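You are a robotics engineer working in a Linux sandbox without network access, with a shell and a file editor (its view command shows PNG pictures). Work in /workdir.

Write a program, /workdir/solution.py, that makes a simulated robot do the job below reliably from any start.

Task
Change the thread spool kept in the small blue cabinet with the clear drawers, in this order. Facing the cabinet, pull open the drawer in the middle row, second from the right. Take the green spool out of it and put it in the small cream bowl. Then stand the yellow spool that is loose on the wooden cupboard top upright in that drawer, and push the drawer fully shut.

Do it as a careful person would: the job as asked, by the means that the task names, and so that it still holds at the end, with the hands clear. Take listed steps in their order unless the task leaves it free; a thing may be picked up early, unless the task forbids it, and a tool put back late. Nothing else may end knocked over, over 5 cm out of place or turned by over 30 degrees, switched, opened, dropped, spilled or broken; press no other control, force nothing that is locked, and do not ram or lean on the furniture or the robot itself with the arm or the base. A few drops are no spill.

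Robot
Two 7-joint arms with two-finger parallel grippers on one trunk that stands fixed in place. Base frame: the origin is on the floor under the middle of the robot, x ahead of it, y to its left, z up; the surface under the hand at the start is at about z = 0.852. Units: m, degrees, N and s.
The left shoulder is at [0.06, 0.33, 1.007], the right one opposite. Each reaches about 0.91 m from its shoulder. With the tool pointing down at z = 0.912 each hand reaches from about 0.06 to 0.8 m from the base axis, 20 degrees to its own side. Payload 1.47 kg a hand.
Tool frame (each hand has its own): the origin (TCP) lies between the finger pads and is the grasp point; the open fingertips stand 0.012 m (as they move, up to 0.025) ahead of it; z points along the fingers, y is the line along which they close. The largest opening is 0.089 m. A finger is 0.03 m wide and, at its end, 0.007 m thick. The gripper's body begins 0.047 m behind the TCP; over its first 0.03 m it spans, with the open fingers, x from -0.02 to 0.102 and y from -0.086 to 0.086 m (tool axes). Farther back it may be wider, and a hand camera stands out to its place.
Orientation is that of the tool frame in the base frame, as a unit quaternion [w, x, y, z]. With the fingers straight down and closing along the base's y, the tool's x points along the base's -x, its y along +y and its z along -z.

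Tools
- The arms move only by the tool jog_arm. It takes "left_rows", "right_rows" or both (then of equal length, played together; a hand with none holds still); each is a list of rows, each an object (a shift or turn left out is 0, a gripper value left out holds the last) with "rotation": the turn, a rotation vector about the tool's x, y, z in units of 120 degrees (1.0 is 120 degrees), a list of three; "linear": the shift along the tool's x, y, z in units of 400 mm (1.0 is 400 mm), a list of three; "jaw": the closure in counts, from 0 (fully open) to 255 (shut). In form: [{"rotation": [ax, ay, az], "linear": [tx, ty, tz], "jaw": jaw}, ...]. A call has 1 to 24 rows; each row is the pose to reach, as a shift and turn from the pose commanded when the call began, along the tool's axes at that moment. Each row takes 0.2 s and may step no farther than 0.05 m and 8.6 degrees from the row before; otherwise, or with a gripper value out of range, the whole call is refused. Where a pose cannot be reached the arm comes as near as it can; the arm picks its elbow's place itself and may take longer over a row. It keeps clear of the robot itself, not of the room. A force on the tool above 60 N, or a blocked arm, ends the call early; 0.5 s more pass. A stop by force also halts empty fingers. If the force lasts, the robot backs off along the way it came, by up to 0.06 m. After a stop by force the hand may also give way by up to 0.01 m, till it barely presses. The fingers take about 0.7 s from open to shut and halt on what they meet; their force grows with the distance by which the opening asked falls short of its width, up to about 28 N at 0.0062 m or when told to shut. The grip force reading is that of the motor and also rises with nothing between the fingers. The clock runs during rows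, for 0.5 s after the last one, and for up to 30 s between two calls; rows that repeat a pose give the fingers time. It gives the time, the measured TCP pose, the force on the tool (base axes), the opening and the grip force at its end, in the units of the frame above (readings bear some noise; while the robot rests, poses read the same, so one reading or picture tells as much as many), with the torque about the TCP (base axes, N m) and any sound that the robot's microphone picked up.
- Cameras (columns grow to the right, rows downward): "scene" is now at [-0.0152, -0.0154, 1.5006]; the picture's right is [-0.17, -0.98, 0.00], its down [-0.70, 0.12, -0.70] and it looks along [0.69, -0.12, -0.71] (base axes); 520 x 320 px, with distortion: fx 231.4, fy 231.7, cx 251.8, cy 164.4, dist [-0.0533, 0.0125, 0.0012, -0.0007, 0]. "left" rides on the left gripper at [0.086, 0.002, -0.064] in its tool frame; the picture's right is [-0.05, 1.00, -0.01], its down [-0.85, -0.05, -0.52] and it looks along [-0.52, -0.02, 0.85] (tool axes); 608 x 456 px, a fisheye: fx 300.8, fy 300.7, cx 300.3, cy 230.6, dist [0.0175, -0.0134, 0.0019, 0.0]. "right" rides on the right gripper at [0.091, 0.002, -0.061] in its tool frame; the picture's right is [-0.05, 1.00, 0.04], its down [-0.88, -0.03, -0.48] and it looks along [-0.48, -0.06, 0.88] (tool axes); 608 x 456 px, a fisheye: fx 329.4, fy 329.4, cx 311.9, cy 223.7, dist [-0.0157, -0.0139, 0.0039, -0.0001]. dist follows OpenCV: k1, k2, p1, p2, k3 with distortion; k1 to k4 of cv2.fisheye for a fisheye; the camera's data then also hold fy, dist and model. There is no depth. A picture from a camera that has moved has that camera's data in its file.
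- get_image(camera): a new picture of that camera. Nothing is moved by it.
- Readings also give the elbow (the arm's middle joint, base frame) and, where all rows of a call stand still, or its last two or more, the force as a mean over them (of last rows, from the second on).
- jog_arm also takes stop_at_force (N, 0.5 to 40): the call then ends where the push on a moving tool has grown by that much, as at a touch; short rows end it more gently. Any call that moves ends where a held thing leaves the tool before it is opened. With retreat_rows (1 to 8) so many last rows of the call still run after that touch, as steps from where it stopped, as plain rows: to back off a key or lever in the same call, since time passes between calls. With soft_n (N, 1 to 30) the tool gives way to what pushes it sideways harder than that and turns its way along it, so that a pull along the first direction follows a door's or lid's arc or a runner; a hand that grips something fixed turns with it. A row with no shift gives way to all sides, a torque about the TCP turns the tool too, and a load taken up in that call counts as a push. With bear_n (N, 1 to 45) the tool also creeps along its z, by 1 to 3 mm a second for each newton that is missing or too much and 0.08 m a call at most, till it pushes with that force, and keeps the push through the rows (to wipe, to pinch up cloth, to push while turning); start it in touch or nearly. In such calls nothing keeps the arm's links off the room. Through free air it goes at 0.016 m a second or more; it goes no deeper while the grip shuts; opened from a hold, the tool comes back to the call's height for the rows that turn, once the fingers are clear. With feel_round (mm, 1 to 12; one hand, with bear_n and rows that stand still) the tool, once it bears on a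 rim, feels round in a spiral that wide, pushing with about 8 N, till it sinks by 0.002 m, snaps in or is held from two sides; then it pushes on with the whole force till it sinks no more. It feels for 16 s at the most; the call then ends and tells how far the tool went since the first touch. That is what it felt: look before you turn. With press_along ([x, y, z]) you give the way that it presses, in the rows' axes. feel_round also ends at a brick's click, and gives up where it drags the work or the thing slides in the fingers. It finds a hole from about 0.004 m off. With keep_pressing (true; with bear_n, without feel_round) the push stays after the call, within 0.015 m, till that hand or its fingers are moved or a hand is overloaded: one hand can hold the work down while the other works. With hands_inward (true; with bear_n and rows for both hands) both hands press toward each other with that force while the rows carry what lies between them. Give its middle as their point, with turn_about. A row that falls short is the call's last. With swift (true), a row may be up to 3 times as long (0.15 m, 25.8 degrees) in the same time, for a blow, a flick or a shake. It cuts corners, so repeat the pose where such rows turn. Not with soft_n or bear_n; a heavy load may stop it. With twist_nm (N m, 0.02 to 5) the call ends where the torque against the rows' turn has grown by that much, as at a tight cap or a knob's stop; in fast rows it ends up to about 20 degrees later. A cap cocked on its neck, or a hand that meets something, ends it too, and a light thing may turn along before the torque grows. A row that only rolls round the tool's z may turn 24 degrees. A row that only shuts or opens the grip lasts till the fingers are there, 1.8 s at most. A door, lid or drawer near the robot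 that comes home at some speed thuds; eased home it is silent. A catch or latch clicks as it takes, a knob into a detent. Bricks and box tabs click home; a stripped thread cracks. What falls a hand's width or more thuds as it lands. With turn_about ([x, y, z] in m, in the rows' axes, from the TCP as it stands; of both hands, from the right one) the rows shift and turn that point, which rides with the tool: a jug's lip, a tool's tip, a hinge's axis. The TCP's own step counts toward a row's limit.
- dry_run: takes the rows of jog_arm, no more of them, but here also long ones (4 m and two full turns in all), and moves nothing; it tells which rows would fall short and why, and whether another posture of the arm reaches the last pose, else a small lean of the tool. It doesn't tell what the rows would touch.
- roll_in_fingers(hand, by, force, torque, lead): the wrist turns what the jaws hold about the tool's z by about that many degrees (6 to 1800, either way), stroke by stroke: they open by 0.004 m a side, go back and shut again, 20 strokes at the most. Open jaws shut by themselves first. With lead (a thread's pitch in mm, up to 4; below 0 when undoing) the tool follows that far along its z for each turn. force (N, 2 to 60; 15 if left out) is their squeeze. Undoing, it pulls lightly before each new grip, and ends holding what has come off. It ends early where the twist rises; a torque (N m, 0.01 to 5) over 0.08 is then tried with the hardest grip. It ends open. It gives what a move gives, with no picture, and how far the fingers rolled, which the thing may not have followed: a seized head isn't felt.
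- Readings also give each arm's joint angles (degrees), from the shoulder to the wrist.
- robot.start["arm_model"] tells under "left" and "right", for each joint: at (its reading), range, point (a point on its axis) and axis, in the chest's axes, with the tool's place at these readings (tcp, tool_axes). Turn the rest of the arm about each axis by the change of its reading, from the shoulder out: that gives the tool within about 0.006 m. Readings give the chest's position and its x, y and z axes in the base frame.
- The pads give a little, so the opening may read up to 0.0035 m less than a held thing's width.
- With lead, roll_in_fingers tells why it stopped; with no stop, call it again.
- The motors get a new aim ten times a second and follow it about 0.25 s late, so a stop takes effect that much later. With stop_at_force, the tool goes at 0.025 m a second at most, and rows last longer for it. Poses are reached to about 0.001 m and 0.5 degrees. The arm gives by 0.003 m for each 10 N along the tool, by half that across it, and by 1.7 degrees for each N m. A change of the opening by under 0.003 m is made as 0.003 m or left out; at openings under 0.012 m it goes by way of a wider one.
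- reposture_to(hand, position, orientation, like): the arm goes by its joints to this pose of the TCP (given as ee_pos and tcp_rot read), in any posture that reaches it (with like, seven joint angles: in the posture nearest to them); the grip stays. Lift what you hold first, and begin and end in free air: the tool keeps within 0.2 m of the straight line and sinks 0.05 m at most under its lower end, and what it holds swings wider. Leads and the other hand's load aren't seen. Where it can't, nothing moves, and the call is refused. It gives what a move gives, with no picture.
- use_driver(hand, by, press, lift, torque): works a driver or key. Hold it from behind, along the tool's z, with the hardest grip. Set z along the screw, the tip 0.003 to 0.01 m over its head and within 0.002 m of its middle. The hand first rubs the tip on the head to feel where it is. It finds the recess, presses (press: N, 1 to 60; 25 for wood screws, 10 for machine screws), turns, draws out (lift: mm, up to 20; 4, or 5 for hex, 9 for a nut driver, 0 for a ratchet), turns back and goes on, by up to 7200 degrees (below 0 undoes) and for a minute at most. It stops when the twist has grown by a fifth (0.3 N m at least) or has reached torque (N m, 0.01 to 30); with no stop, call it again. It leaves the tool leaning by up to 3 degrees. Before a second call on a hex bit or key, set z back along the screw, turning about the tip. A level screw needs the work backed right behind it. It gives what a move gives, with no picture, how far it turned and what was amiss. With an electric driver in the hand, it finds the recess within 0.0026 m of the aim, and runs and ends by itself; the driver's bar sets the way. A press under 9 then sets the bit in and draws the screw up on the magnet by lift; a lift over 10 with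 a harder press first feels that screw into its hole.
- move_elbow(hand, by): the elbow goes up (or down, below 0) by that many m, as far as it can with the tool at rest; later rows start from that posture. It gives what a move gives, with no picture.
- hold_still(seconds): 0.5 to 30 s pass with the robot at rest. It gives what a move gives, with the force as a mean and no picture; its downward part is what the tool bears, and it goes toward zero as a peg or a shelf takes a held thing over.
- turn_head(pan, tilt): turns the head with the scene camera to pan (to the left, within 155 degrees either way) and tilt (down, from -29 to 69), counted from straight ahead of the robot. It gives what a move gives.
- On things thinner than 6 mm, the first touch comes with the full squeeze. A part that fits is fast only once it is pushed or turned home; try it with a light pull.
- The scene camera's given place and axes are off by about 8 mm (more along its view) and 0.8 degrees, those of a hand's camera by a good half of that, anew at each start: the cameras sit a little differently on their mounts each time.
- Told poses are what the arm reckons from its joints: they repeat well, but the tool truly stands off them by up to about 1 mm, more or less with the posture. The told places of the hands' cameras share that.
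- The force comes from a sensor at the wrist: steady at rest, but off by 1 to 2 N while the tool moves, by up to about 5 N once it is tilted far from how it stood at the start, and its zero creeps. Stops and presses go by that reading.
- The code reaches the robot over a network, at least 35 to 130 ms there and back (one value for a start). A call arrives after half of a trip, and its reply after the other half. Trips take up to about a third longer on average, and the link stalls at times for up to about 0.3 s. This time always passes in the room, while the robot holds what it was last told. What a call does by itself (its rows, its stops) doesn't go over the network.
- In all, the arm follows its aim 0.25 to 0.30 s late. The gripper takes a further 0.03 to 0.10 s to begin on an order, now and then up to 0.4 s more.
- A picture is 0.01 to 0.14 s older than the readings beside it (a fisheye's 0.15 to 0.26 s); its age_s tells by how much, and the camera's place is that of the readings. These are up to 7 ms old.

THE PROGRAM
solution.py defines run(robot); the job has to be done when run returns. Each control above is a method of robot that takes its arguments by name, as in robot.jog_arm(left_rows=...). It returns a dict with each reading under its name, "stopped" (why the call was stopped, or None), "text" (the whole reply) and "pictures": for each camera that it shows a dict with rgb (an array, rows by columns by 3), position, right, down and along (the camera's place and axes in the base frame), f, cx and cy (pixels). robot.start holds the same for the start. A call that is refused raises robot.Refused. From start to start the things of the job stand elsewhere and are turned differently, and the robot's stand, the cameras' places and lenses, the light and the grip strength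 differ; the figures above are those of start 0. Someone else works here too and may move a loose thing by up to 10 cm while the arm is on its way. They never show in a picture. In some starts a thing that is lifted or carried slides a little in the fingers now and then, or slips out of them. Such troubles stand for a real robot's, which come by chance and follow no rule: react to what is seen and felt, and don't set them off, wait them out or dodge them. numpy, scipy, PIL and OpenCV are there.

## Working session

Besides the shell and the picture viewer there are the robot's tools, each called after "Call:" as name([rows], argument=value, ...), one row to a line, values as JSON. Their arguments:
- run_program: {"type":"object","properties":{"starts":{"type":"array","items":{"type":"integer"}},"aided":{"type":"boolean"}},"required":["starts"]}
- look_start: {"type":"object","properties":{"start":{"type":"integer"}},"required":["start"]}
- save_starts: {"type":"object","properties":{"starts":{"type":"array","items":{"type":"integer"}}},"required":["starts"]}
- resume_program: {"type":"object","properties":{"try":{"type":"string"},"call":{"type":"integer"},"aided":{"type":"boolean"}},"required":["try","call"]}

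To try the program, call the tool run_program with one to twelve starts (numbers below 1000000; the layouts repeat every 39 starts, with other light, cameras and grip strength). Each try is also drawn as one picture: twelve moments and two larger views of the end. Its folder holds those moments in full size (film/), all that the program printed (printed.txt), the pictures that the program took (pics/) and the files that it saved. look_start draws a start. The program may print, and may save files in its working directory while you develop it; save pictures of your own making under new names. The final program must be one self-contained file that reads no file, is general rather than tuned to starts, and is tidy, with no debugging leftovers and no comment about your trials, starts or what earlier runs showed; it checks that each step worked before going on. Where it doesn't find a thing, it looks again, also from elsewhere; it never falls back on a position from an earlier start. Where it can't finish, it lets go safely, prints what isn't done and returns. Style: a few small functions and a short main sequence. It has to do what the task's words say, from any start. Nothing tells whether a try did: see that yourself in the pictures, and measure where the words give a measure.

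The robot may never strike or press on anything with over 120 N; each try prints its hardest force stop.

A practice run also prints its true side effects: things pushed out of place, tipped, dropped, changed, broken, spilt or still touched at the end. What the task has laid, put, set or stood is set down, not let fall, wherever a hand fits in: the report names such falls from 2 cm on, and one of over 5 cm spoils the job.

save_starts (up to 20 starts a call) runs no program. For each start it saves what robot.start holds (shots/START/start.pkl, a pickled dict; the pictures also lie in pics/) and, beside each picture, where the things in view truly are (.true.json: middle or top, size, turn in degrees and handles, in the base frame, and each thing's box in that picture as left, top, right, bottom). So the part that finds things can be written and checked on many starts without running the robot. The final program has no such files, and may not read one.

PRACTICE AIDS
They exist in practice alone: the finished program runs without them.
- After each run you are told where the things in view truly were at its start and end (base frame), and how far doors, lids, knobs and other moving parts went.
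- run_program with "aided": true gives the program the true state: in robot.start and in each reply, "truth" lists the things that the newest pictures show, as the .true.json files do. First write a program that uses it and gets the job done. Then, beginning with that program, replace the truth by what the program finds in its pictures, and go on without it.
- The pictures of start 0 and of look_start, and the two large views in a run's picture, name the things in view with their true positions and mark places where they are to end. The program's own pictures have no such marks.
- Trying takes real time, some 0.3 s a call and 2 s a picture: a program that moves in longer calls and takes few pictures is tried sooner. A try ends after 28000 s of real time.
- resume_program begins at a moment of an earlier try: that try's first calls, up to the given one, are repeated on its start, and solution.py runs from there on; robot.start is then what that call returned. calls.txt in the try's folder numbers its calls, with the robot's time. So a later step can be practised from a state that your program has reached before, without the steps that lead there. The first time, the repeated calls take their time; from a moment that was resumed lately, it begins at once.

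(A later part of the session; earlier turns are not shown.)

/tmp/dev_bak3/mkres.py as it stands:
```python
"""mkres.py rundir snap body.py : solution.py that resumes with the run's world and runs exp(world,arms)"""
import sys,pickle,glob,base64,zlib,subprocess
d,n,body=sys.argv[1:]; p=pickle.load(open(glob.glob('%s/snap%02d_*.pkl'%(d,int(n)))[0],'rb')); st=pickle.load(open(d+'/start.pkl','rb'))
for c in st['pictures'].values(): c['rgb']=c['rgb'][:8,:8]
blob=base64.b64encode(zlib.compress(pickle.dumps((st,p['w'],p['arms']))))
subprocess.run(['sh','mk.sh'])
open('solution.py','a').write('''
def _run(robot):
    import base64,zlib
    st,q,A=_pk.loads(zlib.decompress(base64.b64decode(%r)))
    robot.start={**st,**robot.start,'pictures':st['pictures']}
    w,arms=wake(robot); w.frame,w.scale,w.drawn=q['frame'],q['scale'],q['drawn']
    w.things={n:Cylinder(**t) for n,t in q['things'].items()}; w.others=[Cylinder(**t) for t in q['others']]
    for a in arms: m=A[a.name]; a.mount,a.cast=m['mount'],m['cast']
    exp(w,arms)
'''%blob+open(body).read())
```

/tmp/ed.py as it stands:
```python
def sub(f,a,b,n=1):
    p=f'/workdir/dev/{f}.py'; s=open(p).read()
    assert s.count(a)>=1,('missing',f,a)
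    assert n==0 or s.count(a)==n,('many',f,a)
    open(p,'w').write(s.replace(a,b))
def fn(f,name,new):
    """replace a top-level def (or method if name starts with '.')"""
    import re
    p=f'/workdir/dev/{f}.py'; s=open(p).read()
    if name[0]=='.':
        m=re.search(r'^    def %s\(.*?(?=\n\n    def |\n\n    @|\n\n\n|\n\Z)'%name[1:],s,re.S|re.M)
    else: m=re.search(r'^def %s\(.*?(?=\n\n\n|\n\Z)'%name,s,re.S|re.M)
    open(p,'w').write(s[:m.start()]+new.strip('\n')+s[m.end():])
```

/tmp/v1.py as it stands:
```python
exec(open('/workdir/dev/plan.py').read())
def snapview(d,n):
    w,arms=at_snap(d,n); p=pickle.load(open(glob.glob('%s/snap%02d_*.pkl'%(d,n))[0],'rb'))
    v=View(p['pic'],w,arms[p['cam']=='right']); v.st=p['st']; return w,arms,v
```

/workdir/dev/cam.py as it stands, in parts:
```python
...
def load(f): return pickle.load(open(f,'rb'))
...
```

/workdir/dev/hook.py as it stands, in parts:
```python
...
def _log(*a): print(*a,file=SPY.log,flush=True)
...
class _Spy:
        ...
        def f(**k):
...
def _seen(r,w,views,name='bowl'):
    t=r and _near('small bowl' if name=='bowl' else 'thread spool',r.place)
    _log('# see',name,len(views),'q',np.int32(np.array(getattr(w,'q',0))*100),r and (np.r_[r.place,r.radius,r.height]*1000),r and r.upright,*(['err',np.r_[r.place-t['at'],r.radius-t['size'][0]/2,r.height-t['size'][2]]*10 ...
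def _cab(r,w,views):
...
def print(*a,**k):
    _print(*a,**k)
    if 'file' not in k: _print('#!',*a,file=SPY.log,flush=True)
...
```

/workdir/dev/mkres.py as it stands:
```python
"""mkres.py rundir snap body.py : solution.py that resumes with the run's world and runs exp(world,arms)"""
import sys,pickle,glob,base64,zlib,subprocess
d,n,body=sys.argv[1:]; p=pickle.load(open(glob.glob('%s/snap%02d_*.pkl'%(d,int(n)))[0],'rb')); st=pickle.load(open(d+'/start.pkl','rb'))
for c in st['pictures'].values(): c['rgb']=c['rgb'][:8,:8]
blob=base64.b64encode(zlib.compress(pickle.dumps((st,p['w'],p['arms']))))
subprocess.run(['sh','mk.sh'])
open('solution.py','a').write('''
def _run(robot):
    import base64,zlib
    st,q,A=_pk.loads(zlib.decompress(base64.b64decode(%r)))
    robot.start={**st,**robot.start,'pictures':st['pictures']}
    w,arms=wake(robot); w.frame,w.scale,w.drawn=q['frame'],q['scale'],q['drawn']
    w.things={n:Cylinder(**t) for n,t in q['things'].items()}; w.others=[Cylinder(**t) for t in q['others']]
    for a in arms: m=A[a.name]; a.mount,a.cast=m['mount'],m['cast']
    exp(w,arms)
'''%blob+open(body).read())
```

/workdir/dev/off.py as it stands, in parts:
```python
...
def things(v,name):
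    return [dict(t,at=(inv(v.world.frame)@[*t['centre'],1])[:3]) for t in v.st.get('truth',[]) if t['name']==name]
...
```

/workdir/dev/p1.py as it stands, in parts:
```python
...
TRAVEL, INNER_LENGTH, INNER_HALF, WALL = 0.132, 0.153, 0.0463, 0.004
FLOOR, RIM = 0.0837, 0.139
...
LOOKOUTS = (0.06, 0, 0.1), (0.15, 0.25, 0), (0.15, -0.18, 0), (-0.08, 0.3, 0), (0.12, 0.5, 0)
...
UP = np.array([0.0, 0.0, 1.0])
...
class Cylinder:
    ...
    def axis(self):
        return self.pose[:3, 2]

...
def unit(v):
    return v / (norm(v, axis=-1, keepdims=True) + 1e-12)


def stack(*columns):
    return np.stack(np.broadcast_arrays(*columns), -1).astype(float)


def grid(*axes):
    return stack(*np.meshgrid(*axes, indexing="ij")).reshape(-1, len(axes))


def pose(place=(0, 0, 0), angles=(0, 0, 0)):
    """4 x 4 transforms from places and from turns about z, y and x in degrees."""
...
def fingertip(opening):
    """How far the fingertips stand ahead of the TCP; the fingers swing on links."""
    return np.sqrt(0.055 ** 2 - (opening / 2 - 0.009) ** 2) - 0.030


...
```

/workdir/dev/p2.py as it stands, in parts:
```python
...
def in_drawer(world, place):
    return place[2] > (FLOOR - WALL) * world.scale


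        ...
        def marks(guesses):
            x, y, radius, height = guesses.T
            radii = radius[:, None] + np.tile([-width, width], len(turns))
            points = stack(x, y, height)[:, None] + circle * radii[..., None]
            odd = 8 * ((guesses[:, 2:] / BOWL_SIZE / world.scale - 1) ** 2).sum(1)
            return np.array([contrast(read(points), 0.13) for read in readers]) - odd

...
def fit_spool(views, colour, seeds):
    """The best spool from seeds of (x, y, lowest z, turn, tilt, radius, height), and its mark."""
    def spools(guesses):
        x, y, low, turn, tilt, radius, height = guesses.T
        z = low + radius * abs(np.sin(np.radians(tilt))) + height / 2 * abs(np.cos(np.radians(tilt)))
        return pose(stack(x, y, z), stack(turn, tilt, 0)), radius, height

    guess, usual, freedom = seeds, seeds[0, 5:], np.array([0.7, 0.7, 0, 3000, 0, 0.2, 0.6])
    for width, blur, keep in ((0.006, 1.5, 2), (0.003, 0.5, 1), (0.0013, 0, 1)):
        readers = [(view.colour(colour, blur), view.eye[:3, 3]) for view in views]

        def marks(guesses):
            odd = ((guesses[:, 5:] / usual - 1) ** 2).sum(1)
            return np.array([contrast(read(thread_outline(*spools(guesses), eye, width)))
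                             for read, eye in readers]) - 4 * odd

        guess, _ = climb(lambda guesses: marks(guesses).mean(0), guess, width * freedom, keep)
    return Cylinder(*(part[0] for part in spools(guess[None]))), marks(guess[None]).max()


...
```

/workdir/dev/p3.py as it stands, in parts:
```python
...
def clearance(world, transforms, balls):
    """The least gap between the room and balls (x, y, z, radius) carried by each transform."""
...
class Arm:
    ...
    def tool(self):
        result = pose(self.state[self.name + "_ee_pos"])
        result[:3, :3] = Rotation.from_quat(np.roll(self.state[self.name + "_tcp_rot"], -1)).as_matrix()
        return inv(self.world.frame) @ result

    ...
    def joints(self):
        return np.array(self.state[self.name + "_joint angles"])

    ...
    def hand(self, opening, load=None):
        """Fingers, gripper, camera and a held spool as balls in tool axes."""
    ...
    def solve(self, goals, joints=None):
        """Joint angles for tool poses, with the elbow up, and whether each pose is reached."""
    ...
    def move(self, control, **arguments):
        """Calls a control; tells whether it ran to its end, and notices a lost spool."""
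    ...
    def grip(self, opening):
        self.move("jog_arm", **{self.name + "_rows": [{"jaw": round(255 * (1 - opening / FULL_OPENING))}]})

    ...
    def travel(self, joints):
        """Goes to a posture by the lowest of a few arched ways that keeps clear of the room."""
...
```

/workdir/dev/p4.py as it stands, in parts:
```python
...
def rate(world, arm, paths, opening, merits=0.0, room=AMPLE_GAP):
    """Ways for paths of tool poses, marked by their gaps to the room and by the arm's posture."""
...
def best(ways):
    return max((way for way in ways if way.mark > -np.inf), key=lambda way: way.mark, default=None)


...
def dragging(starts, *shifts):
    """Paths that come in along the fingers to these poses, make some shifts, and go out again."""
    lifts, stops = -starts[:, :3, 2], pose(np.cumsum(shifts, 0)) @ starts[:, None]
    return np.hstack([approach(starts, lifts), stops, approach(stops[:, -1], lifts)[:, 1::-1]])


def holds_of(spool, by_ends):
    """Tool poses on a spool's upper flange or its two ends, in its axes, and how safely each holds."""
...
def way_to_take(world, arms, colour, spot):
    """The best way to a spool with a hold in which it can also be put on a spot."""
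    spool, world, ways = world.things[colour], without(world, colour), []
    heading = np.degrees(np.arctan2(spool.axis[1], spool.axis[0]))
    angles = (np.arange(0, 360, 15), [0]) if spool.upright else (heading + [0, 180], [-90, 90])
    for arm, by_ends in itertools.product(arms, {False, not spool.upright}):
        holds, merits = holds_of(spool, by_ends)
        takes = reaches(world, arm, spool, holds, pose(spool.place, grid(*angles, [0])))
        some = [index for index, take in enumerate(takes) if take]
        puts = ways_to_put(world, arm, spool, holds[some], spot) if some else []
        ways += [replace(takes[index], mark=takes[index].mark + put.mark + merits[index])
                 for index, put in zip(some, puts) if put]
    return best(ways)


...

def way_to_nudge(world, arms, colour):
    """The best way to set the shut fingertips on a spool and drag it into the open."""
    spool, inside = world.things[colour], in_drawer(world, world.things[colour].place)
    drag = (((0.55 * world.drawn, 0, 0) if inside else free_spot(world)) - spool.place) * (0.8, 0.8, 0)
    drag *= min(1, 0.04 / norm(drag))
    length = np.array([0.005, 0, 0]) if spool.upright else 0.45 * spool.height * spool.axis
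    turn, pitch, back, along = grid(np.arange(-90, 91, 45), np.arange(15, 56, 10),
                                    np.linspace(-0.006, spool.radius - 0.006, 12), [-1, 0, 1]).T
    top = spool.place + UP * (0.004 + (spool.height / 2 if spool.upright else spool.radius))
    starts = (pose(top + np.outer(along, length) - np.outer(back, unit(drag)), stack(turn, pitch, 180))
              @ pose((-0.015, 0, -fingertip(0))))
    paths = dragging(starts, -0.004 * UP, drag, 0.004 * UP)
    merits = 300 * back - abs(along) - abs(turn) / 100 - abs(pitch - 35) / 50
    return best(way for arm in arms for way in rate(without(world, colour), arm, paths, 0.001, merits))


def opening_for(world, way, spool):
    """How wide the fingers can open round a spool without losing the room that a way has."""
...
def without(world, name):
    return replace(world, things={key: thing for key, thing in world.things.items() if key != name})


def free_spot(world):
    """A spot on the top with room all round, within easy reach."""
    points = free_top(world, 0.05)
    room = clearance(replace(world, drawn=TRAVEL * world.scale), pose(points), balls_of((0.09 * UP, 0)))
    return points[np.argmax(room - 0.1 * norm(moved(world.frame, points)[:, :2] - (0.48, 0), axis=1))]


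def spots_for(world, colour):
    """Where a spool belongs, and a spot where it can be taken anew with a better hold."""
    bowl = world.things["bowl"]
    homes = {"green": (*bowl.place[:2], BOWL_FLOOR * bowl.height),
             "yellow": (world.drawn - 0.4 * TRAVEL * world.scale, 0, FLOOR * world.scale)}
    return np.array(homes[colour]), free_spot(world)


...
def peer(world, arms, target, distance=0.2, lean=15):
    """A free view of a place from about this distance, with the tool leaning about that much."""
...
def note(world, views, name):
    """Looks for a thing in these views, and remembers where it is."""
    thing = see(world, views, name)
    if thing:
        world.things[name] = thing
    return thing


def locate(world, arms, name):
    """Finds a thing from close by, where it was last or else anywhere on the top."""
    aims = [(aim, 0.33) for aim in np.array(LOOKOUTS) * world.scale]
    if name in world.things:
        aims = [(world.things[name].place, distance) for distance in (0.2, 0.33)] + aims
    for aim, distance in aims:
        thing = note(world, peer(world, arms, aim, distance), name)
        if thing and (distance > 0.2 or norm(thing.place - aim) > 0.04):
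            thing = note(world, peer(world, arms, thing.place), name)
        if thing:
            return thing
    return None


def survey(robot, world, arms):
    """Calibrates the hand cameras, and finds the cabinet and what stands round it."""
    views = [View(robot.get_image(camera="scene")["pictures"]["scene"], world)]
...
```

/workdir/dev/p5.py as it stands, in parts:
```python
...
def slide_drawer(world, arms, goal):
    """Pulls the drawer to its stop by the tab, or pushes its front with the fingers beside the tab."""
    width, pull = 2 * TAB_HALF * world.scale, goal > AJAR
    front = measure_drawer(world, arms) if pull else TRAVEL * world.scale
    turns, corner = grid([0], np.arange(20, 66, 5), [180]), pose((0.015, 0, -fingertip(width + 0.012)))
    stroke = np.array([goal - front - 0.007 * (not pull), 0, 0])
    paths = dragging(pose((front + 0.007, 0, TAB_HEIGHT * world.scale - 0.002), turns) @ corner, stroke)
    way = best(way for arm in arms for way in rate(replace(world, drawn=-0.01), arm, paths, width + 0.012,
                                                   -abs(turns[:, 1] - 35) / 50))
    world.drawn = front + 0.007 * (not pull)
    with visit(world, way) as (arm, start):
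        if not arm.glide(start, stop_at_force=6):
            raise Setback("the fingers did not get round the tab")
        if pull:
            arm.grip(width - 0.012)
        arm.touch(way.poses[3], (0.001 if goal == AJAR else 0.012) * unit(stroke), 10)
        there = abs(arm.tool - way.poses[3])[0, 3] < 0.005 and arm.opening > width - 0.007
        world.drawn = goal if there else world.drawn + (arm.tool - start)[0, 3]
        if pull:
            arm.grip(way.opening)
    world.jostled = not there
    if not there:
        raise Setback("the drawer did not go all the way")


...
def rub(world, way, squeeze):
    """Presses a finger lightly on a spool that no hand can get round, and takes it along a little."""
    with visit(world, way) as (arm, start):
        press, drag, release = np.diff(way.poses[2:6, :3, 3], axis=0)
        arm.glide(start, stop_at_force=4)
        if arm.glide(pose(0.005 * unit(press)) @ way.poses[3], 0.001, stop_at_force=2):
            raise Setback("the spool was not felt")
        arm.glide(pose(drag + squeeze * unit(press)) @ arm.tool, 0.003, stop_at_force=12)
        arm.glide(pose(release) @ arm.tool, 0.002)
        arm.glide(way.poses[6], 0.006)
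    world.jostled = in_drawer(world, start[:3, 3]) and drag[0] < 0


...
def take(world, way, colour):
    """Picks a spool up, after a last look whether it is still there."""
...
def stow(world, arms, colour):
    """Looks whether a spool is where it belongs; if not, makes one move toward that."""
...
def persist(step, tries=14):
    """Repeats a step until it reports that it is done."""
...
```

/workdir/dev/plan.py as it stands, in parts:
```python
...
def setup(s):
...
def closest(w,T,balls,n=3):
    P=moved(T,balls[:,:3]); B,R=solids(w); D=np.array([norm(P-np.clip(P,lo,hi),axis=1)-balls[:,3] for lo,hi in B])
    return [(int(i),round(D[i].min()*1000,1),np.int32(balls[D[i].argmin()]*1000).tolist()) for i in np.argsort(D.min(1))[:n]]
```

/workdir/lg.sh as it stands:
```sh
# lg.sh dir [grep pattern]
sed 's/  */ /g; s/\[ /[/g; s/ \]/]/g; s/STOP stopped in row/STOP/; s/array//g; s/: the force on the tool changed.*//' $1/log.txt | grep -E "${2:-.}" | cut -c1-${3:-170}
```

View /tmp/o.png

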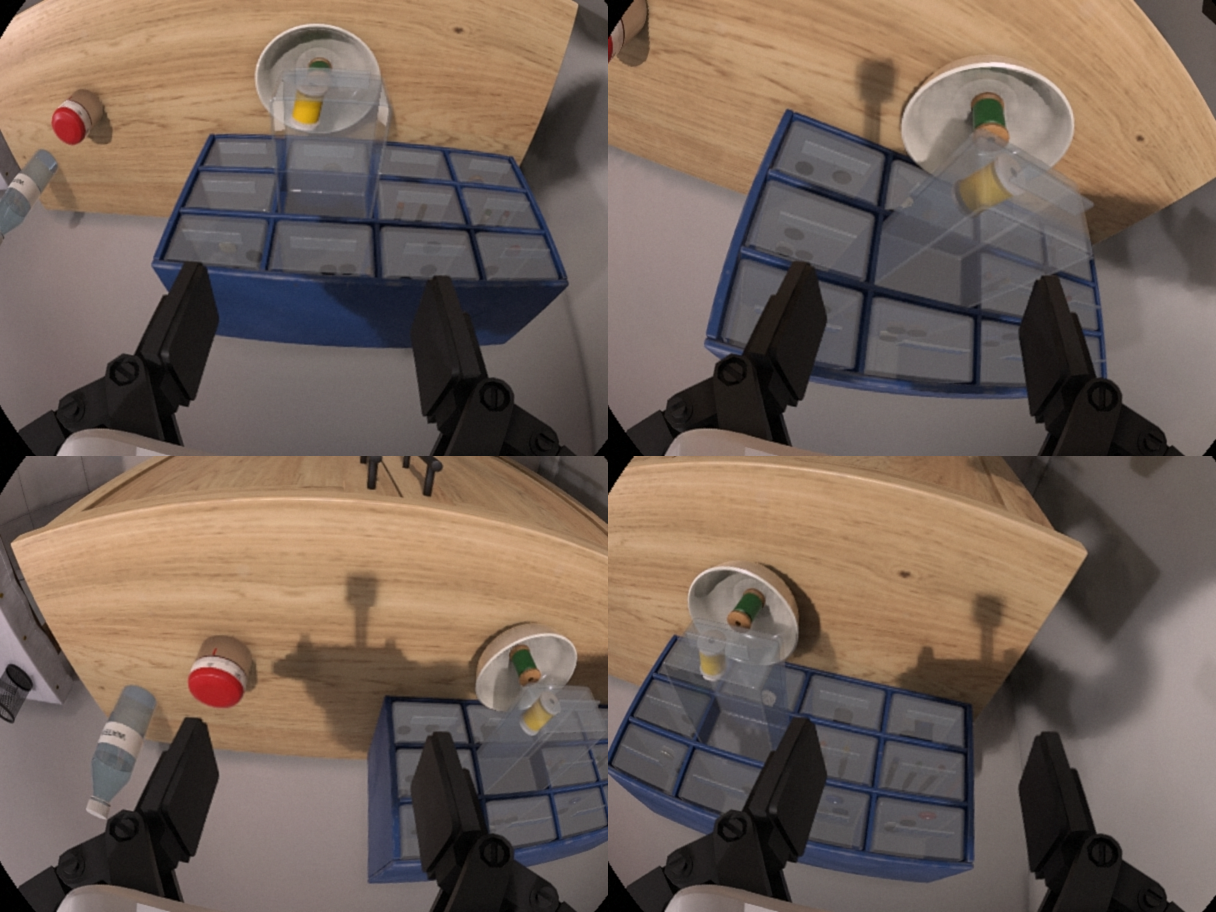

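```bash
cd /workdir && for d in 017_start19 018_start37 015_start26 015_start29; do echo == $d; sh lg.sh runs/$d 'load|^#!|see (yellow|green) 1' 200 | sed -E 's/F \[[^]]*\]//; s/q ?\[[^]]*\]//; s/\(.*hand\): the held.*/LOST/; s/ jog | rep / /; s/dq [0-9]+//; s/\.[0-9]*//g' | grep -B3 -A2 LOST | cut -c1-110; done; sh lg.sh runs/034_start86 . 150 | sed -n '/SNAP 89/,/not felt/p'
```

```text
== 017_start19
# see yellow 1  [-3 238 22 14 44] True err [0 -0 1 -0 -0] 0
90 131 l j255 [-3 238 43] [30 10]  op 28  load [0 -0 -1] tilt 0 
91 133 l [-2 238 102] [30 10]  op 28  load [-0 0 -1] tilt 0 
92 135 l [8 238 137] [30 10]  op 0  load [136 78 -103] tilt 90 STOP 4 LOST
#! Trying again: the yellow spool did not come along
# see yellow 1  None None
# see yellow 1  [145 315 14 14 44] False err [0 -1 1 -0 -0] 90
# see yellow 1  [149 318 14 14 44] False err [4 1 1 0 -0] 90
# see yellow 1  [146 317 14 14 44] False err [0 0 1 0 -0] 90
112 167 r j255 [180 334 32] [-153 -60]  op 0  load [-46 -25 -1] tilt 90 STOP 1 LOST
#! Trying again: the yellow spool did not come along
# see yellow 1  [98 286 14 14 44] False err [2 -0 1 -0 -0] 90
--
# see yellow 1  [94 288 14 14 45] False err [-1 2 1 -0 0] 90
135 211 r j255 [85 298 32] [133 20]  op 29  load [-1 0 -1] tilt 90 
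136 213 r [86 298 92] [133 20]  op 29  load [-0 0 -1] tilt 90 
137 214 r [101 299 146] [133 20]  op 0  load [50 -25 -105] tilt 18 STOP 6 LOST
#! Trying again: the yellow spool did not come along
# see yellow 1  [171 256 21 13 42] True err [0 -0 -0 -1 -3] 0
== 018_start37
# see green 1  [34 -3 96 13 40] True err [0 0 1 0 1] 0
# see green 1  [33 -3 96 13 41] True err [0 -0 2 1 2] 0
64 98 l j255 [37 -4 123] [0 20]  op 24  load [-0 -0 -1] tilt 0 
65 100 l [57 -2 179] [0 20]  op 0  load [29 -12 -64] tilt 90 STOP 5 LOST
#! Trying again: the green spool did not come along
# see green 1  [84 -14 89 13 41] False err [1 0 1 0 2] 90
--
# see green 1  [134 165 12 12 41] False err [1 0 2 0 2] 90
# see green 1  [132 166 12 12 40] False err [-0 0 1 0 1] 90
132 217 l j255 [162 159 27] [168 -60]  op 25  load [-2 0 -1] tilt 90 
133 219 l [162 159 78] [168 -60]  op 0  load [4 -0 -52] tilt 90 STOP 6 LOST
#! Trying again: the green spool did not come along
# see green 1  [140 165 12 12 41] False err [1 0 2 0 2] 90
== 015_start26
== 015_start29
101 167 r [-7 187 98] [105 20]  op 23  load [-0 0 -2] tilt 0 
102 169 r [21 187 199] [105 20]  op 23  load [-0 -0 -2] tilt 1 
103 170 r [19 184 244] [107 21]  op 23  load [-0 -0 -2] tilt 4 
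104 172 r [52 103 223] [-165 4]  op 0  load [-4 -105 -196] tilt 90 STOP stopped LOST
#! Trying again: stopped LOST
# see yellow 1  None None
# see yellow 1  [48 6 11 11 32] False err [4 10 2 -0 -8] 90
456 SNAP 89 left
# see yellow 1 q 0 [100.6 18.4 95.6 14.2 43.5] False err [1.2 1. 1.9 0.2 1.5] 90
# way ('left', ([0, 15]), 'gap 9.3 mark -2.6')
457 776.9 jog l j252 [64.9 75.6 222.5] [0 15] F [0.1 0. 1.] op 0.0 q[-12 -6 0 113 -9 60 -144] 
458 778.9 rep l [144.6 23. 239.] [0 15] F [0.1 0. 1.2] op 0.0 dq 0 
459 781.5 jog l 10 [114.4 23.1 199.6] [0 15] F [0.3 0.3 1.] op 0.0 q[-12 -19 -2 130 -9 56 -145] 
460 784.6 jog l 4 [99.9 22.4 140.9] [0 15] F [0.4 0.1 1.2] op 0.0 q[-12 -13 -3 135 -11 45 -144] 
461 787.0 jog l 2 [99.5 23.1 132.2] [0 15] F [0.2 0.2 0.9] op 0.0 q[-12 -13 -4 135 -11 44 -144] 
462 788.8 jog l [115.4 22.7 199.7] [0 15] F [0.1 0.1 0.9] op 0.0 q[-11 -19 -3 129 -10 56 -145] 
463 790.6 jog l [145.3 22.7 238.6] [0 15] F [0.3 0.4 1.] op 0.0 q[-12 -24 0 128 -9 64 -144] 
#! Trying again: the spool was not felt
```

```bash
cd /workdir && cat /tmp/c7.py; cat /tmp/var.py | head; cat > /tmp/v3.py <<'E'
exec(open('/tmp/v1.py').read())
for n,pts in ((30,dict(direct=(307,110),pale=(311,92),wood=(150,60),bowl=(290,50),woodthru=(384,130))),(31,dict(pale=(375,188),flange=(383,128),wood=(200,40),shadow=(268,80))),(32,dict(pale=(537,263),timer=(225,192),wood=(300,80),side=(300,20))),(33,dict(pale=(104,207),bowlout=(183,160)))):
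    w,arms,v=snapview('runs/034_start86',n)
    print(n,v.arm.cast,{k:np.round([v.tints[0][y,x]-v.arm.cast[0],v.tints[1][y,x]-v.arm.cast[1]],2).tolist() for k,(x,y) in pts.items()})
E
python3 /tmp/v3.py | sed -E 's/([0-9]\.[0-9][0-9])[0-9]*/\1/g'; nproc
```

```text
import sys
from multiprocessing import Pool
exec(open('/workdir/dev/off.py').read())
SRC=''.join(open(f'/workdir/dev/p{p}.py').read() for p in '12')
C=[x for pat in('runs/01[5-8]*','runs/02[4-9]*','runs/0[3-9]*') for x in spool_cases(pat) if x[1]==sys.argv[1]]
def one(x):
    v=snap_view(x[0]); r=see_spool(v.world,[v],x[1]); T=things(v,'thread spool'); q=v.world.q*100
    if not r: return ('none',v.name,q)
    t=min(T,key=lambda t:norm(t['at']-r.place),default=None)
    if not t or norm((t['at']-r.place)[:2])>.007 or r.upright!=(t['tilt']<45 or t['tilt']>135): return ('bad',v.name,q)
    d=t['at']-v.eye[:3,3]; u=unit(d*[1,1,0]); e=r.place-t['at']; q=np.sort(q)
    return ('ok',v.name,[e@u*1000,np.cross(u,e)[2]*1000,1000*(r.radius-t['size'][0]/2),1000*(r.height-t['size'][2]),q[-1],q[-1]-q[-2]],t['at'][2]>.06)
exec(open('/tmp/var.py').read())
for name,subs in V.items():
    s=SRC
    for a,b in subs: assert a in s,a; s=s.replace(a,b)
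    exec(s)
    with Pool(2) as p: R=p.map(one,C)
    np.set_printoptions(precision=1)
    E=np.array([r[2] for r in R if r[0]=='ok' and (r[3] or sys.argv[1]=='yellow')]); print('==',name,len(E),'mean',E.mean(0),'std',E.std(0),'\n  lowq',np.int32(np.sort(E[:,4])[:8]),'lowmargin',np.int32(np.sort(E[:,5])[:8]))
    for r in R:
        if r[0]!='ok': print('  ',r[0],r[1],np.int32(r[2]))

30 [ 0.04 -0.02] {'direct': [0.20, 1.57], 'pale': [0.02, 0.05], 'wood': [0.20, 0.31], 'bowl': [0.02, 0.10], 'woodthru': [0.10, 0.18]}
31 [ 0.04 -0.02] {'pale': [0.11, 0.40], 'flange': [0.28, 0.40], 'wood': [0.20, 0.30], 'shadow': [0.20, 0.30]}
32 [ 0.04 -0.02] {'pale': [0.11, 0.56], 'timer': [0.23, 0.28], 'wood': [0.15, 0.25], 'side': [0.18, 0.28]}
33 [ 0.04 -0.02] {'pale': [0.10, 0.43], 'bowlout': [0.03, 0.07]}
2
```

```bash
cd /workdir && python3 - <<'E'
import sys; sys.path.insert(0,'/tmp')
from ed import *
sub('p5','''    way = best(way for arm in arms for way in rate(replace(world, drawn=-0.01), arm, paths, width + 0.012,
                                                   -abs(turns[:, 1] - 35) / 50))
''','''    still = {name: thing for name, thing in world.things.items() if not in_drawer(world, thing.place)}
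    room, merits = replace(world, drawn=-0.01, things=still), -abs(turns[:, 1] - 35) / 50
    way = best(way for arm in arms for way in rate(room, arm, paths, width + 0.012, merits))
''')
fn('p4','locate','''
def locate(world, arms, name):
    """Finds a thing from close by, where it was last or else anywhere on the top."""
    aims = [(aim, 0.33) for aim in np.array(LOOKOUTS) * world.scale]
    if name in world.things:
        aims = [(world.things[name].place, distance) for distance in (0.2, 0.33)] + aims
    for aim, distance in aims:
        views = peer(world, arms, aim, distance)
        thing = note(world, views, name)
        if thing and (distance > 0.2 or norm(thing.place - aim) > 0.04):
            thing = note(world, views + peer(world, arms, thing.place, lean=-10), name)  # two views give depth
            thing = thing and note(world, peer(world, arms, thing.place), name)
        if thing:
            return thing
    return None
''')
E
cat > /tmp/var.py <<'E'
Q=[("    spool, mark = fits[np.argmax(likely)]\n","    spool, mark = fits[np.argmax(likely)]; world.q=np.array([f[1] for f in fits])\n")]
OLD='np.clip(np.minimum(light - 0.45, 2 - 5 * abs(warm - 0.2)) / 0.45, 0, 1)'
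V={'base':Q,'new':Q+[(OLD,'np.tanh(np.maximum(np.minimum(light - 1.6 * warm - 0.08, 5 * warm), 0) / 0.3)')]}
E
sed -i "s#('runs/01\[5-8\]\*','runs/02\[4-9\]\*','runs/0\[3-9\]\*')#('runs/01[5-8]*','runs/02[4-8]*','runs/034*')#" /tmp/c7.py; grep -n "def spool_cases" -A16 dev/off.py; time python3 /tmp/c7.py yellow
```

```text
51:def spool_cases(pat='runs/0*'):
52-    """(view,colour) for each single-view spool fit logged"""
53-    out=[]
54-    for d in sorted(glob.glob(pat)):
55-        if not os.path.exists(d+'/log.txt'): continue
56-        last=None
57-        for l in open(d+'/log.txt'):
58-            m=re.search(r'SNAP (\d+) (\w+)',l)
59-            if m: last='%s/snap%02d_%s.pkl'%(d,int(m[1]),m[2])
60-            m=re.match(r'# see (green|yellow) 1 ',l)
61-            if m: out.append((last,m[1]))
62-    return out
63-def survey_views(d):
64-    n=None
65-    for l in open(d+'/log.txt'):
66-        m=re.search(r'SNAP (\d+)',l)
67-        if m: n=int(m[1])multiprocessing.pool.RemoteTraceback: 
"""
Traceback (most recent call last):
  File "/tmp/c7.py", line 7, in one
    v=snap_view(x[0]); r=see_spool(v.world,[v],x[1]); T=things(v,'thread spool'); q=v.world.q*100
                         ~~~~~~~~~^^^^^^^^^^^^^^^^^^
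  File "<string>", line 411, in see_spool
TypeError: list indices must be integers or slices, not str
"""

The above exception was the direct cause of the following exception:

Traceback (most recent call last):
  File "/tmp/c7.py", line 18, in <module>
    with Pool(2) as p: R=p.map(one,C)
                         ~~~~~^^^^^^^
TypeError: list indices must be integers or slices, not str

real	0m0.585s
user	0m0.693s
sys	0m0.116s
```

```bash
cd /workdir && cat dev/p1.py dev/p2.py | sed -n 409,412p; sed -n 41,50p dev/off.py
```

```text
    """The spool, standing or lying on the top, in the bowl or in the drawer; None if it isn't seen."""
    top, fits, size = free_top(world, 0, 0.008), [], np.array(SPOOL_SIZE) * world.scale
    top[over_bowl(world, top), 2] = BOWL_FLOOR * world.things["bowl"].height
    drawer = grid(np.arange(-0.005, world.drawn, 0.005), np.arange(-7, 8) * 0.005, [FLOOR * world.scale])
def sheet(ims,cols,out='/tmp/m.png'):
    ims=ims+[0*ims[0]]*(-len(ims)%cols)
    cv2.imwrite(out,np.vstack([np.hstack(ims[i:i+cols]) for i in range(0,len(ims),cols)])[...,::-1])
def snap_view(f):
    """view with the run's own estimates"""
    p=pickle.load(open(f,'rb'))
    if 'w' not in p or p['cam']=='scene': return None
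    d=p['w']; w=World(d['frame'],d['scale'],d['drawn'],{n:Cylinder(**t) for n,t in d['things'].items()},[Cylinder(**t) for t in d['others']])
    a=FakeArm(w,p['cam']).at(p['st']); m=p['arms'][p['cam']]; a.mount,a.cast=m['mount'],m['cast']; a.load=m['load'] and Cylinder(**m['load'])
    v=View(p['pic'],w,a); v.st=p['st']; v.name=f[5:].replace('.pkl','').replace('start','s').replace('snap',''); return v
```

```bash
cd /workdir && sed -i "s/World(d\['frame'\],d\['scale'\],d\['drawn'\],{/World(d['frame'],d['scale'],d['drawn'],False,{/" dev/off.py; sed -i "s/        if r\[0\]!='ok': print('  ',r\[0\],r\[1\],np.int32(r\[2\]))/        if r[0]!='ok': print(r[0][0],r[1].replace('_left','').replace('_right',''),int(r[2].max()),end='; ')/" /tmp/c7.py; time python3 /tmp/c7.py yellow | sed 's#034_s86/#/#g'
```

```text
== base 173 mean [-0.6 -0.3 -0.2 -0.1 77.5 23.6] std [ 1.5  0.7  0.4  0.9  6.9 12.2] 
  lowq [34 55 58 59 64 65 66 66] lowmargin [0 0 0 0 0 0 0 0]
n 015_s29/21 2; b 015_s29/22 57; n 017_s15/20 5; n 017_s15/21 17; n 017_s15/22 29; n 017_s19/21 16; n 018_s24/24 19; n 018_s24/25 18; n 018_s24/29 23; n 018_s24/30 16; b /30 82; n /31 1; n /32 13; n /33 7; n /34 1; n /35 2; n /36 5; n /37 5; n /38 28; n /39 2; n /40 4; n /41 1; n /42 2; n /44 2; n /45 5; b /46 82; n /47 2; n /48 23; n /49 7; n /50 2; n /51 1; n /52 5; n /53 6; n /54 27; n /55 3; n /56 5; n /57 1; n /58 1; n /60 2; n /61 10; b /62 82; n /63 2; n /64 17; n /65 6; n /66 2; n /67 2; n /68 5; n /69 7; n /70 27; n /71 2; n /72 5; n /73 1; n /74 2; n /76 2; n /77 16; b /78 81; b /79 32; n /80 4; n /81 5; n /82 28; n /83 1; n /84 4; n /85 1; n /86 2; b /88 32; == new 175 mean [-0.7 -0.4 -0.1  0.9 73.4 21.8] std [ 1.5  0.7  0.4  1.   7.8 11.6] 
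  lowq [33 35 54 55 56 57 57 58] lowmargin [0 0 0 0 0 0 0 0]
n 015_s29/21 7; b 015_s29/22 61; n 017_s15/20 2; n 017_s15/21 19; n 017_s19/21 16; n 018_s24/24 23; n 018_s24/25 22; b 018_s24/29 30; n 018_s24/30 23; b /30 72; n /31 24; b /32 44; n /33 25; n /34 0; n /35 0; n /36 14; n /37 13; b /38 32; n /39 11; n /40 11; n /41 0; n /42 0; n /44 24; n /45 21; b /46 73; n /47 26; b /48 44; n /49 25; n /50 0; n /51 0; n /52 11; n /53 11; b /54 32; n /55 10; n /56 16; n /57 0; n /58 0; n /60 24; n /61 19; b /62 73; n /63 25; b /64 43; n /65 24; n /66 0; n /67 0; n /68 14; n /69 12; b /70 31; n /71 11; n /72 13; n /73 0; n /74 0; n /76 26; n /77 21; b /78 73; n /80 9; n /81 12; b /82 30; n /83 9; n /84 13; n /85 0; n /86 0; b /88 40; 
real	2m53.218s
user	5m26.762s
sys	0m13.650s
```

```bash
cd /workdir && python3 - <<'E'
import sys; sys.path.insert(0,'/tmp')
from ed import *
sub('p1','np.clip(np.minimum(light - 0.45, 2 - 5 * abs(warm - 0.2)) / 0.45, 0, 1)','np.tanh(np.maximum(np.minimum(light - 1.6 * warm - 0.08, 5 * warm), 0) / 0.3)')
sub('p2','for part in spools(guess[None]))), marks(guess[None]).max()','for part in spools(guess[None]))), marks(guess[None]).sum()')
E
cat > /tmp/cov2.py <<'E'
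import os; os.environ['OMP_NUM_THREADS']=os.environ['OPENBLAS_NUM_THREADS']='1'
exec(open('/workdir/dev/plan.py').read())
from multiprocessing import Pool
def one(a):
    s,fx,fy,hd=a; w,arms,now=setup(s); k=w.scale; r,h=.0152*k,.046*k
    c,sn=abs(np.cos(np.radians(hd))),abs(np.sin(np.radians(hd))); ex,ey=h/2*c+r*sn,h/2*sn+r*c
    lo,hi=(TRAVEL-WALL-INNER_LENGTH)*k+ex,(TRAVEL-WALL)*k-ex
    w.things.pop('green',0)
    w.things['yellow']=sp=Cylinder(pose((lo+fx*(hi-lo),fy*(INNER_HALF*k-ey),FLOOR*k+r),(hd,90,0)),r,h)
    for c in (0,1):
        way=way_to_take(w,arms,'yellow',spots_for(w,'yellow')[c])
        if way: return 'TR'[c]+'%d'%min(9,way.gap*1000)
    way=way_to_nudge(w,arms,'yellow')
    return 'N%d'%min(9,way.gap*1000) if way else '--'
X=[0,.15,.3,.6,.85,1]; Y=[0,.5,1]; H=[0,30,60,90,135]
for s in map(int,sys.argv[1:]):
    with Pool() as p: R=np.reshape(p.map(one,[(s,x,y,h) for y in Y for h in H for x in X],1),(len(Y),len(H),-1))
    print(s,H)
    for y,r in zip(Y,R): print('%.1f'%y,' | '.join(' '.join(q) for q in r))
E
time python3 /tmp/cov2.py 8 11
```

```text
8 [0, 30, 60, 90, 135]
0.0 N3 N4 R5 R5 R6 N6 | N3 N4 N9 R4 R4 N9 | -- N3 N6 N9 R2 R2 | -- -- N3 N9 N9 N2 | -- N2 N9 N9 R2 R2
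0.5 N3 N3 N9 N9 N9 N7 | -- N2 N9 N9 R6 N9 | -- N2 N3 N9 R2 R2 | -- -- N3 N9 N9 N3 | -- N3 N9 R3 R2 N9
1.0 -- N2 N2 N2 N2 N2 | -- N2 N2 N9 N9 N5 | -- -- N2 N6 N7 R3 | -- -- N2 N9 N9 N2 | -- N2 N9 R4 R2 N8
11 [0, 30, 60, 90, 135]
0.0 -- R4 R6 R6 R2 N6 | N3 N2 N9 R6 R6 R4 | -- N3 N4 N9 R2 N7 | -- -- N3 N9 N9 N3 | -- N3 N9 R2 R3 R2
0.5 -- N3 N9 N7 N8 N7 | -- N3 N7 N9 R3 R2 | -- N3 N2 N9 N9 R2 | -- -- N3 N9 N9 N3 | -- N3 N9 R4 R4 N9
1.0 -- N2 N2 N2 N2 N2 | -- -- N2 N9 R2 N9 | -- -- N3 N4 N5 N7 | -- -- N2 N9 N9 N2 | -- N2 N9 R5 R2 N6
real	0m54.280s
user	1m43.935s
sys	0m1.905s
```

```bash
cd /workdir && python3 - <<'E'
import sys; sys.path.insert(0,'/tmp')
from ed import *
fn('p4','way_to_nudge','''
def way_to_nudge(world, arms, colour):
    """The best way to set the shut fingertips on a spool and slide or roll it into the open."""
    spool, world = world.things[colour], without(world, colour)
    goal = (0.58 * world.drawn, 0, 0) if in_drawer(world, spool.place) else free_spot(world)
    drag = (goal - spool.place) * (1, 1, 0)
    drag *= min(1, 0.04 / norm(drag))
    length = np.array([0.005, 0, 0]) if spool.upright else 0.45 * spool.height * spool.axis
    turn, pitch, back, along = grid(range(-180, 180, 30), [0, 15, 25, 35, 45, 55],
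                                    np.arange(-0.006, 0.007, 0.002), [-1, -0.5, 0, 0.5, 1]).T
    top = spool.place + UP * (0.003 + (spool.height / 2 if spool.upright else spool.radius))
    starts = (pose(top + np.outer(along, length) - np.outer(back, unit(drag)), stack(turn, pitch, 180))
              @ pose(stack(np.where(pitch, -0.015, -0.006), 0, -fingertip(0))))
    paths = dragging(starts, -0.005 * UP, drag, 0.005 * UP)
    merits = 100 * back - abs(along) + np.where(pitch, -pitch / 100, 1 + starts[:, :3, 0] @ unit(drag))
    return best(way for arm in arms for way in rate(world, arm, paths, 0.001, merits))
''')
sub('p4','''    angles = (np.arange(0, 360, 15), [0]) if spool.upright else (heading + [0, 180], [-90, 90])
''','''    frames = (pose(spool.place, grid(range(0, 360, 15), [0], [0])) if spool.upright else
              pose(spool.place, grid(heading + [0, 180], [0], [-12, 0, 12, 168, 180, 192])) @ pose(angles=(0, 90, 0)))
''')
sub('p4','holds, pose(spool.place, grid(*angles, [0])))','holds, frames)')
sub('p5','pose(0.005 * unit(press)) @ way.poses[3]','pose(0.008 * unit(press)) @ way.poses[3]')
E
time python3 /tmp/cov2.py 8; sh lg.sh runs/034_start97 'SNAP|see yellow' 100 | tail -4
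cat > /tmp/b3.py <<'E'
def exp(w,arms):
    arms[0].move('hold_still',seconds=0.5); rng=np.random.default_rng(SEED)
    for i in range(N):
        sp=locate(w,arms,'yellow'); way=way_to_take(w,arms,'yellow',spots_for(w,'yellow')[0]); take(w,way,'yellow'); a=way.arm
        for _ in range(50):
            T=pose(rng.uniform(*BOX),(0,0,0))@pose(angles=(0,*rng.uniform(-12,12,2)))@pose(-(a.tool@a.load.pose)[:3,3])@a.tool
            q,ok=a.solve(T[None],a.joints[None])
            if ok[0] and clearance(w,T,a.hand(a.opening,a.load))>.01: break
        a.travel(q[0]); a.load=None; a.grip(.045); a.move('hold_still',seconds=2); _log('#! DROP',i)
        if not persist(lambda: stow(w,arms,'yellow'),12): break
SEED,N,BOX=1,5,((.05,-.015,.165),(.1,.015,.18))
E
```

```text
8 [0, 30, 60, 90, 135]
0.0 -- N9 R5 R5 R6 N7 | N2 R2 R2 R4 R4 N9 | -- N6 N8 N9 R2 R2 | -- -- N8 N5 N8 N3 | N2 N8 N9 R3 R2 R2
0.5 N3 N7 N9 N9 N7 N7 | N5 N8 N9 N8 R6 N8 | -- N5 N8 N9 R2 R2 | -- -- N7 N9 N9 N3 | -- N8 R3 R3 R2 N9
1.0 -- N4 N5 N7 N7 N4 | -- N6 N8 N5 R2 N9 | -- N2 N6 N9 N8 R3 | -- -- N7 N9 N7 N8 | -- R2 R2 R4 R4 N9
98 SNAP 21 right
109 SNAP 22 left
# see yellow 1 q 0 [78.7 0.3 103.3 13.7 43.9] True err [1.4 -0.3 0.9 -0.8 -1.1] 0
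120 SNAP 23 left
real	0m51.311s
user	1m37.834s
sys	0m1.878s
```

```bash
cd /workdir && cat > /tmp/d1.py <<'E'
exec(open('/workdir/dev/plan.py').read())
w,arms,now=setup(8); k=w.scale; r,h=.0152*k,.046*k; w.things.pop('green'); w.things.pop('yellow')
for x in (.055,.064,.075,.085):
  sp=Cylinder(pose((x*k,0,FLOOR*k+r),(90,90,0)),r,h); H,m=holds_of(sp,False)
  for roll in (-12,0,12):
    F=pose(sp.place,(90,0,roll))@pose(angles=(0,90,0)); hand=arms[0].hand(2*r+.004)
    g=clearance(w,F@H,hand); i=g.argmax(); print(x,roll,i,'%.1f'%(g[i]*1000),closest(w,F@H[i],hand,2))
E
python3 /tmp/d1.py
```

```text
0.055 -12 83 -9.2 [(14, np.float64(-9.2), [0, -18, -100, 32]), (16, np.float64(-8.5), [0, 0, -150, 42])]
0.055 0 2 -7.0 [(6, np.float64(-7.0), [4, -58, -43, 7]), (16, np.float64(-5.7), [-11, -40, -70, 11])]
0.055 12 17 -1.7 [(11, np.float64(-1.7), [4, 58, -43, 7]), (16, np.float64(-1.2), [0, -54, -53, 7])]
0.064 -12 89 -7.0 [(4, np.float64(-7.0), [-4, -58, -43, 7]), (14, np.float64(-6.7), [11, -40, -70, 11])]
0.064 0 3 -3.5 [(7, np.float64(-3.5), [-12, 20, 16, 3]), (6, np.float64(-3.3), [4, -58, -43, 7])]
0.064 12 12 -0.2 [(16, np.float64(-0.2), [0, -54, -53, 7]), (11, np.float64(0.4), [4, 50, -37, 7])]
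0.075 -12 88 -5.0 [(9, np.float64(-5.0), [-5, 24, -15, 5]), (14, np.float64(-4.9), [0, -54, -53, 7])]
0.075 0 1 4.8 [(16, np.float64(4.8), [-11, -40, -70, 11]), (7, np.float64(5.6), [-12, 20, 21, 3])]
0.075 12 0 -3.3 [(11, np.float64(-3.3), [4, 41, -32, 7]), (7, np.float64(6.4), [-12, 20, 21, 3])]
0.085 -12 1 0.2 [(16, np.float64(0.2), [0, -18, -100, 32]), (7, np.float64(1.5), [-12, -20, 21, 3])]
0.085 0 0 4.7 [(11, np.float64(4.7), [4, 33, -26, 7]), (16, np.float64(7.4), [0, -54, -53, 7])]
0.085 12 22 -4.7 [(9, np.float64(-4.7), [5, 24, -35, 9]), (11, np.float64(-4.6), [-4, 33, -26, 7])]
```

```bash
cd /workdir && python3 - <<'E'
import sys; sys.path.insert(0,'/tmp')
from ed import *
sub('p4','''    frames = (pose(spool.place, grid(range(0, 360, 15), [0], [0])) if spool.upright else
              pose(spool.place, grid(heading + [0, 180], [0], [-12, 0, 12, 168, 180, 192])) @ pose(angles=(0, 90, 0)))
''','''    angles = (np.arange(0, 360, 15), [0]) if spool.upright else (heading + [0, 180], [-90, 90])
''')
sub('p4','holds, frames)\n        some','holds, pose(spool.place, grid(*angles, [0])))\n        some')
sub('p4','goal = (0.58 * world.drawn, 0, 0)','goal = (0.61 * world.drawn, 0, 0)')
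E
python3 dev/mkres.py runs/034_start97 22 /tmp/b3.py
cat > rs.sh <<'E'
# rs.sh dir : compact recovery log
sh lg.sh $1 '^# see (green|yellow) 1|^#!|^# way' 170 | sed -E "s/# see (.)[a-z]* 1 q 0 /\1/; s/ [-0-9.]+ [-0-9.]+\] True err.* ([0-9]+)$/]U\1/; s/ [-0-9.]+ [-0-9.]+\] False err.* ([0-9]+)$/]L\1/; s/\.[0-9]*//g; s/# way \(//; s/'//g; s/ mark -[0-9.]*\)//; s/\(\[//; s/\]\),//; s/left,/l/; s/right,/r/; s/#! //; s/Trying again/TA/" | tr '\n' '|' | sed 's/DROP/\nDROP/g'; echo
E
python3 - <<'E'
s=open('/workdir/dev/hook.py').read()
s=s.replace("r and (np.r_[r.place,r.radius,r.height]*1000),r and r.upright,","r and (np.r_[r.place,[] if r.upright else np.degrees(np.arctan(r.axis[1]/r.axis[0]))/1000,r.radius,r.height]*1000),r and r.upright,")
open('/workdir/dev/hook.py','w').write(s)
E
python3 dev/mkres.py runs/034_start97 22 /tmp/b3.py
```

```text
(no output)
```

Call:
resume_program(try="034_start97", call=109, aided=true)

```text
start 97: the program ran to its end; ended at 401 s after 139 calls; force stops 0; side effects: thread spool tipped; picture: runs/035_start97/film.png
truly, at the start (base frame, m): middle third trimmings cabinet drawer middle [0.653, 0.156, 0.925], slid to 0.0256 (shut 0.0, open 0.13); thread spool middle [0.652, 0.168, 0.932], turned -16.0 degrees; small bowl middle [0.397, 0.122, 0.853], turned -108.0 degrees; thread spool middle [0.592, -0.08, 0.851], turned 47.0 degrees; middle third trimmings cabinet drawer inside top [0.654, 0.156, 0.91], turned -92.0 degrees; button middle [0.634, 0.032, 0.982], turned 108.0 degrees; dial middle [0.488, -0.043, 0.877], turned to 0.0 degrees (shut 0.0, open 355.0); top right trimmings cabinet drawer middle [0.674, 0.049, 0.995], slid to 0.0 (shut 0.0, open 0.13); drying timer middle [0.488, -0.043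, 0.846], turned -92.0 degrees; button middle [0.637, 0.04, 0.912], turned -39.0 degrees; middle right trimmings cabinet drawer middle [0.674, 0.049, 0.925], slid to 0.0 (shut 0.0, open 0.13); button middle [0.664, 0.058, 0.912], turned -58.0 degrees; button middle [0.654, 0.138, 0.982], turned -60.0 degrees; button middle [0.615, 0.038, 0.842], turned -85.0 degrees; top third trimmings cabinet drawer middle [0.678, 0.155, 0.995], slid to 0.0 (shut 0.0, open 0.13); water bottle cap middle [0.62, -0.372, 1.028], turned -92.0 degrees
truly, at the end (base frame, m): middle third trimmings cabinet drawer middle [0.551, 0.16, 0.925], slid to 0.127 (shut 0.0, open 0.13); thread spool middle [0.399, 0.122, 0.858], turned -38.0 degrees; small bowl middle [0.397, 0.122, 0.853], turned -108.0 degrees; thread spool middle [0.613, 0.17, 0.924], turned 174.0 degrees; middle third trimmings cabinet drawer inside top [0.553, 0.16, 0.91], turned -92.0 degrees; button middle [0.634, 0.032, 0.982], turned 108.0 degrees; top right trimmings cabinet drawer middle [0.674, 0.049, 0.995], slid to 0.0 (shut 0.0, open 0.13); dial middle [0.488, -0.043, 0.877], turned to 0.0 degrees (shut 0.0, open 355.0); button middle [0.637, 0.04, 0.912], turned -39.0 degrees; button middle [0.654, 0.138, 0.982], turned -60.0 degrees; middle right trimmings cabinet drawer middle [0.674, 0.049, 0.925], slid to 0.0 (shut 0.0, open 0.13); drying timer middle [0.488, -0.043, 0.846], turned -92.0 degrees; top third trimmings cabinet drawer middle [0.678, 0.155, 0.995], slid to 0.0 (shut 0.0, open 0.13); button middle [0.664, 0.058, 0.912], turned -58.0 degrees; water bottle cap middle [0.62, -0.372, 1.028], turned -92.0 degrees; button middle [0.672, 0.161, 0.982], turned -88.0 degrees
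truly, parts that move: middle third trimmings cabinet drawer slides from 0 (shut) to 130 (open) mm: 25.6 at the start, 25.5 to 129.6 on the way, 127 at the end; dial turns from 0 (shut) to 355 (open) degrees: 0 at the start, 0 to 0 on the way, 0 at the end; top right trimmings cabinet drawer slides from 0 (shut) to 130 (open) mm: 0 at the start, 0 to 0 on the way, 0 at the end; middle right trimmings cabinet drawer slides from 0 (shut) to 130 (open) mm: 0 at the start, 0 to 0 on the way, 0 at the end; top third trimmings cabinet drawer slides from 0 (shut) to 130 (open) mm: 0 at the start, 0 to 0 on the way, 0 at the end; top second trimmings cabinet drawer slides from 0 (shut) to 130 (open) mm: 0 at the start, 0 to 0 on the way, 0 at the end; top left trimmings cabinet drawer slides from 0 (shut) to 130 (open) mm: 0 at the start, 0 to 0 on the way, 0 at the end; bottom third trimmings cabinet drawer slides from 0 (shut) to 130 (open) mm: 0 at the start, 0 to 0 on the way, 0 at the end
Trying again: no arm has room to get there
Trying again: no arm has room to get there
Trying again: no arm has room to get there
Trying again: no arm has room to get there
Trying again: no arm has room to get there
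Trying again: no arm has room to get there
Trying again: no arm has room to get there
Trying again: no arm has room to get there
Trying again: no arm has room to get there
Trying again: no arm has room to get there
Trying again: no arm has room to get there
Trying again: no arm has room to get there
cpu 29 calls 139
```

```bash
cd /workdir && sh rs.sh runs/035_start97 | cut -c1-500
```

```text
y[77 1 103]U0|l 0, 10 gap 11|y[79 0 104]U0|
DROP 0|y[40 -5 95 15]L90|y[41 -5 95 18]L90|r 18, 20 gap 4|y[42 -6 96 15]L90|r -105, -70 gap 12|y[210 258 22]U180|l -30, 10 gap 12|y[212 256 22]U180|l 42, 10 gap 12|y[76 2 103]U180|y[76 1 103]U180|l 0, 10 gap 11|y[78 0 104]U180|
DROP 1|y[-12 -9 95 85]L90|y[-12 -10 95 89]L90|# way None|TA: no arm has room to get there|y[-12 -9 95 89]L90|# way None|TA: no arm has room to get there|y[-12 -10 95 89]L90|# way None|TA: no arm has room to get there|y[-12 -10 95 88]L90|# way None|TA: no arm has room to get there|y[-12 -10 95 88]L90|# way None|TA: no arm has room to get there|y[-12 -9 95 88]L90|# way None|TA: no arm has room to get there|y[-12 -9 95 88]L90|# way None|TA: no arm has room to get there|y[-12 -10 95 88]L90|# way Non
```

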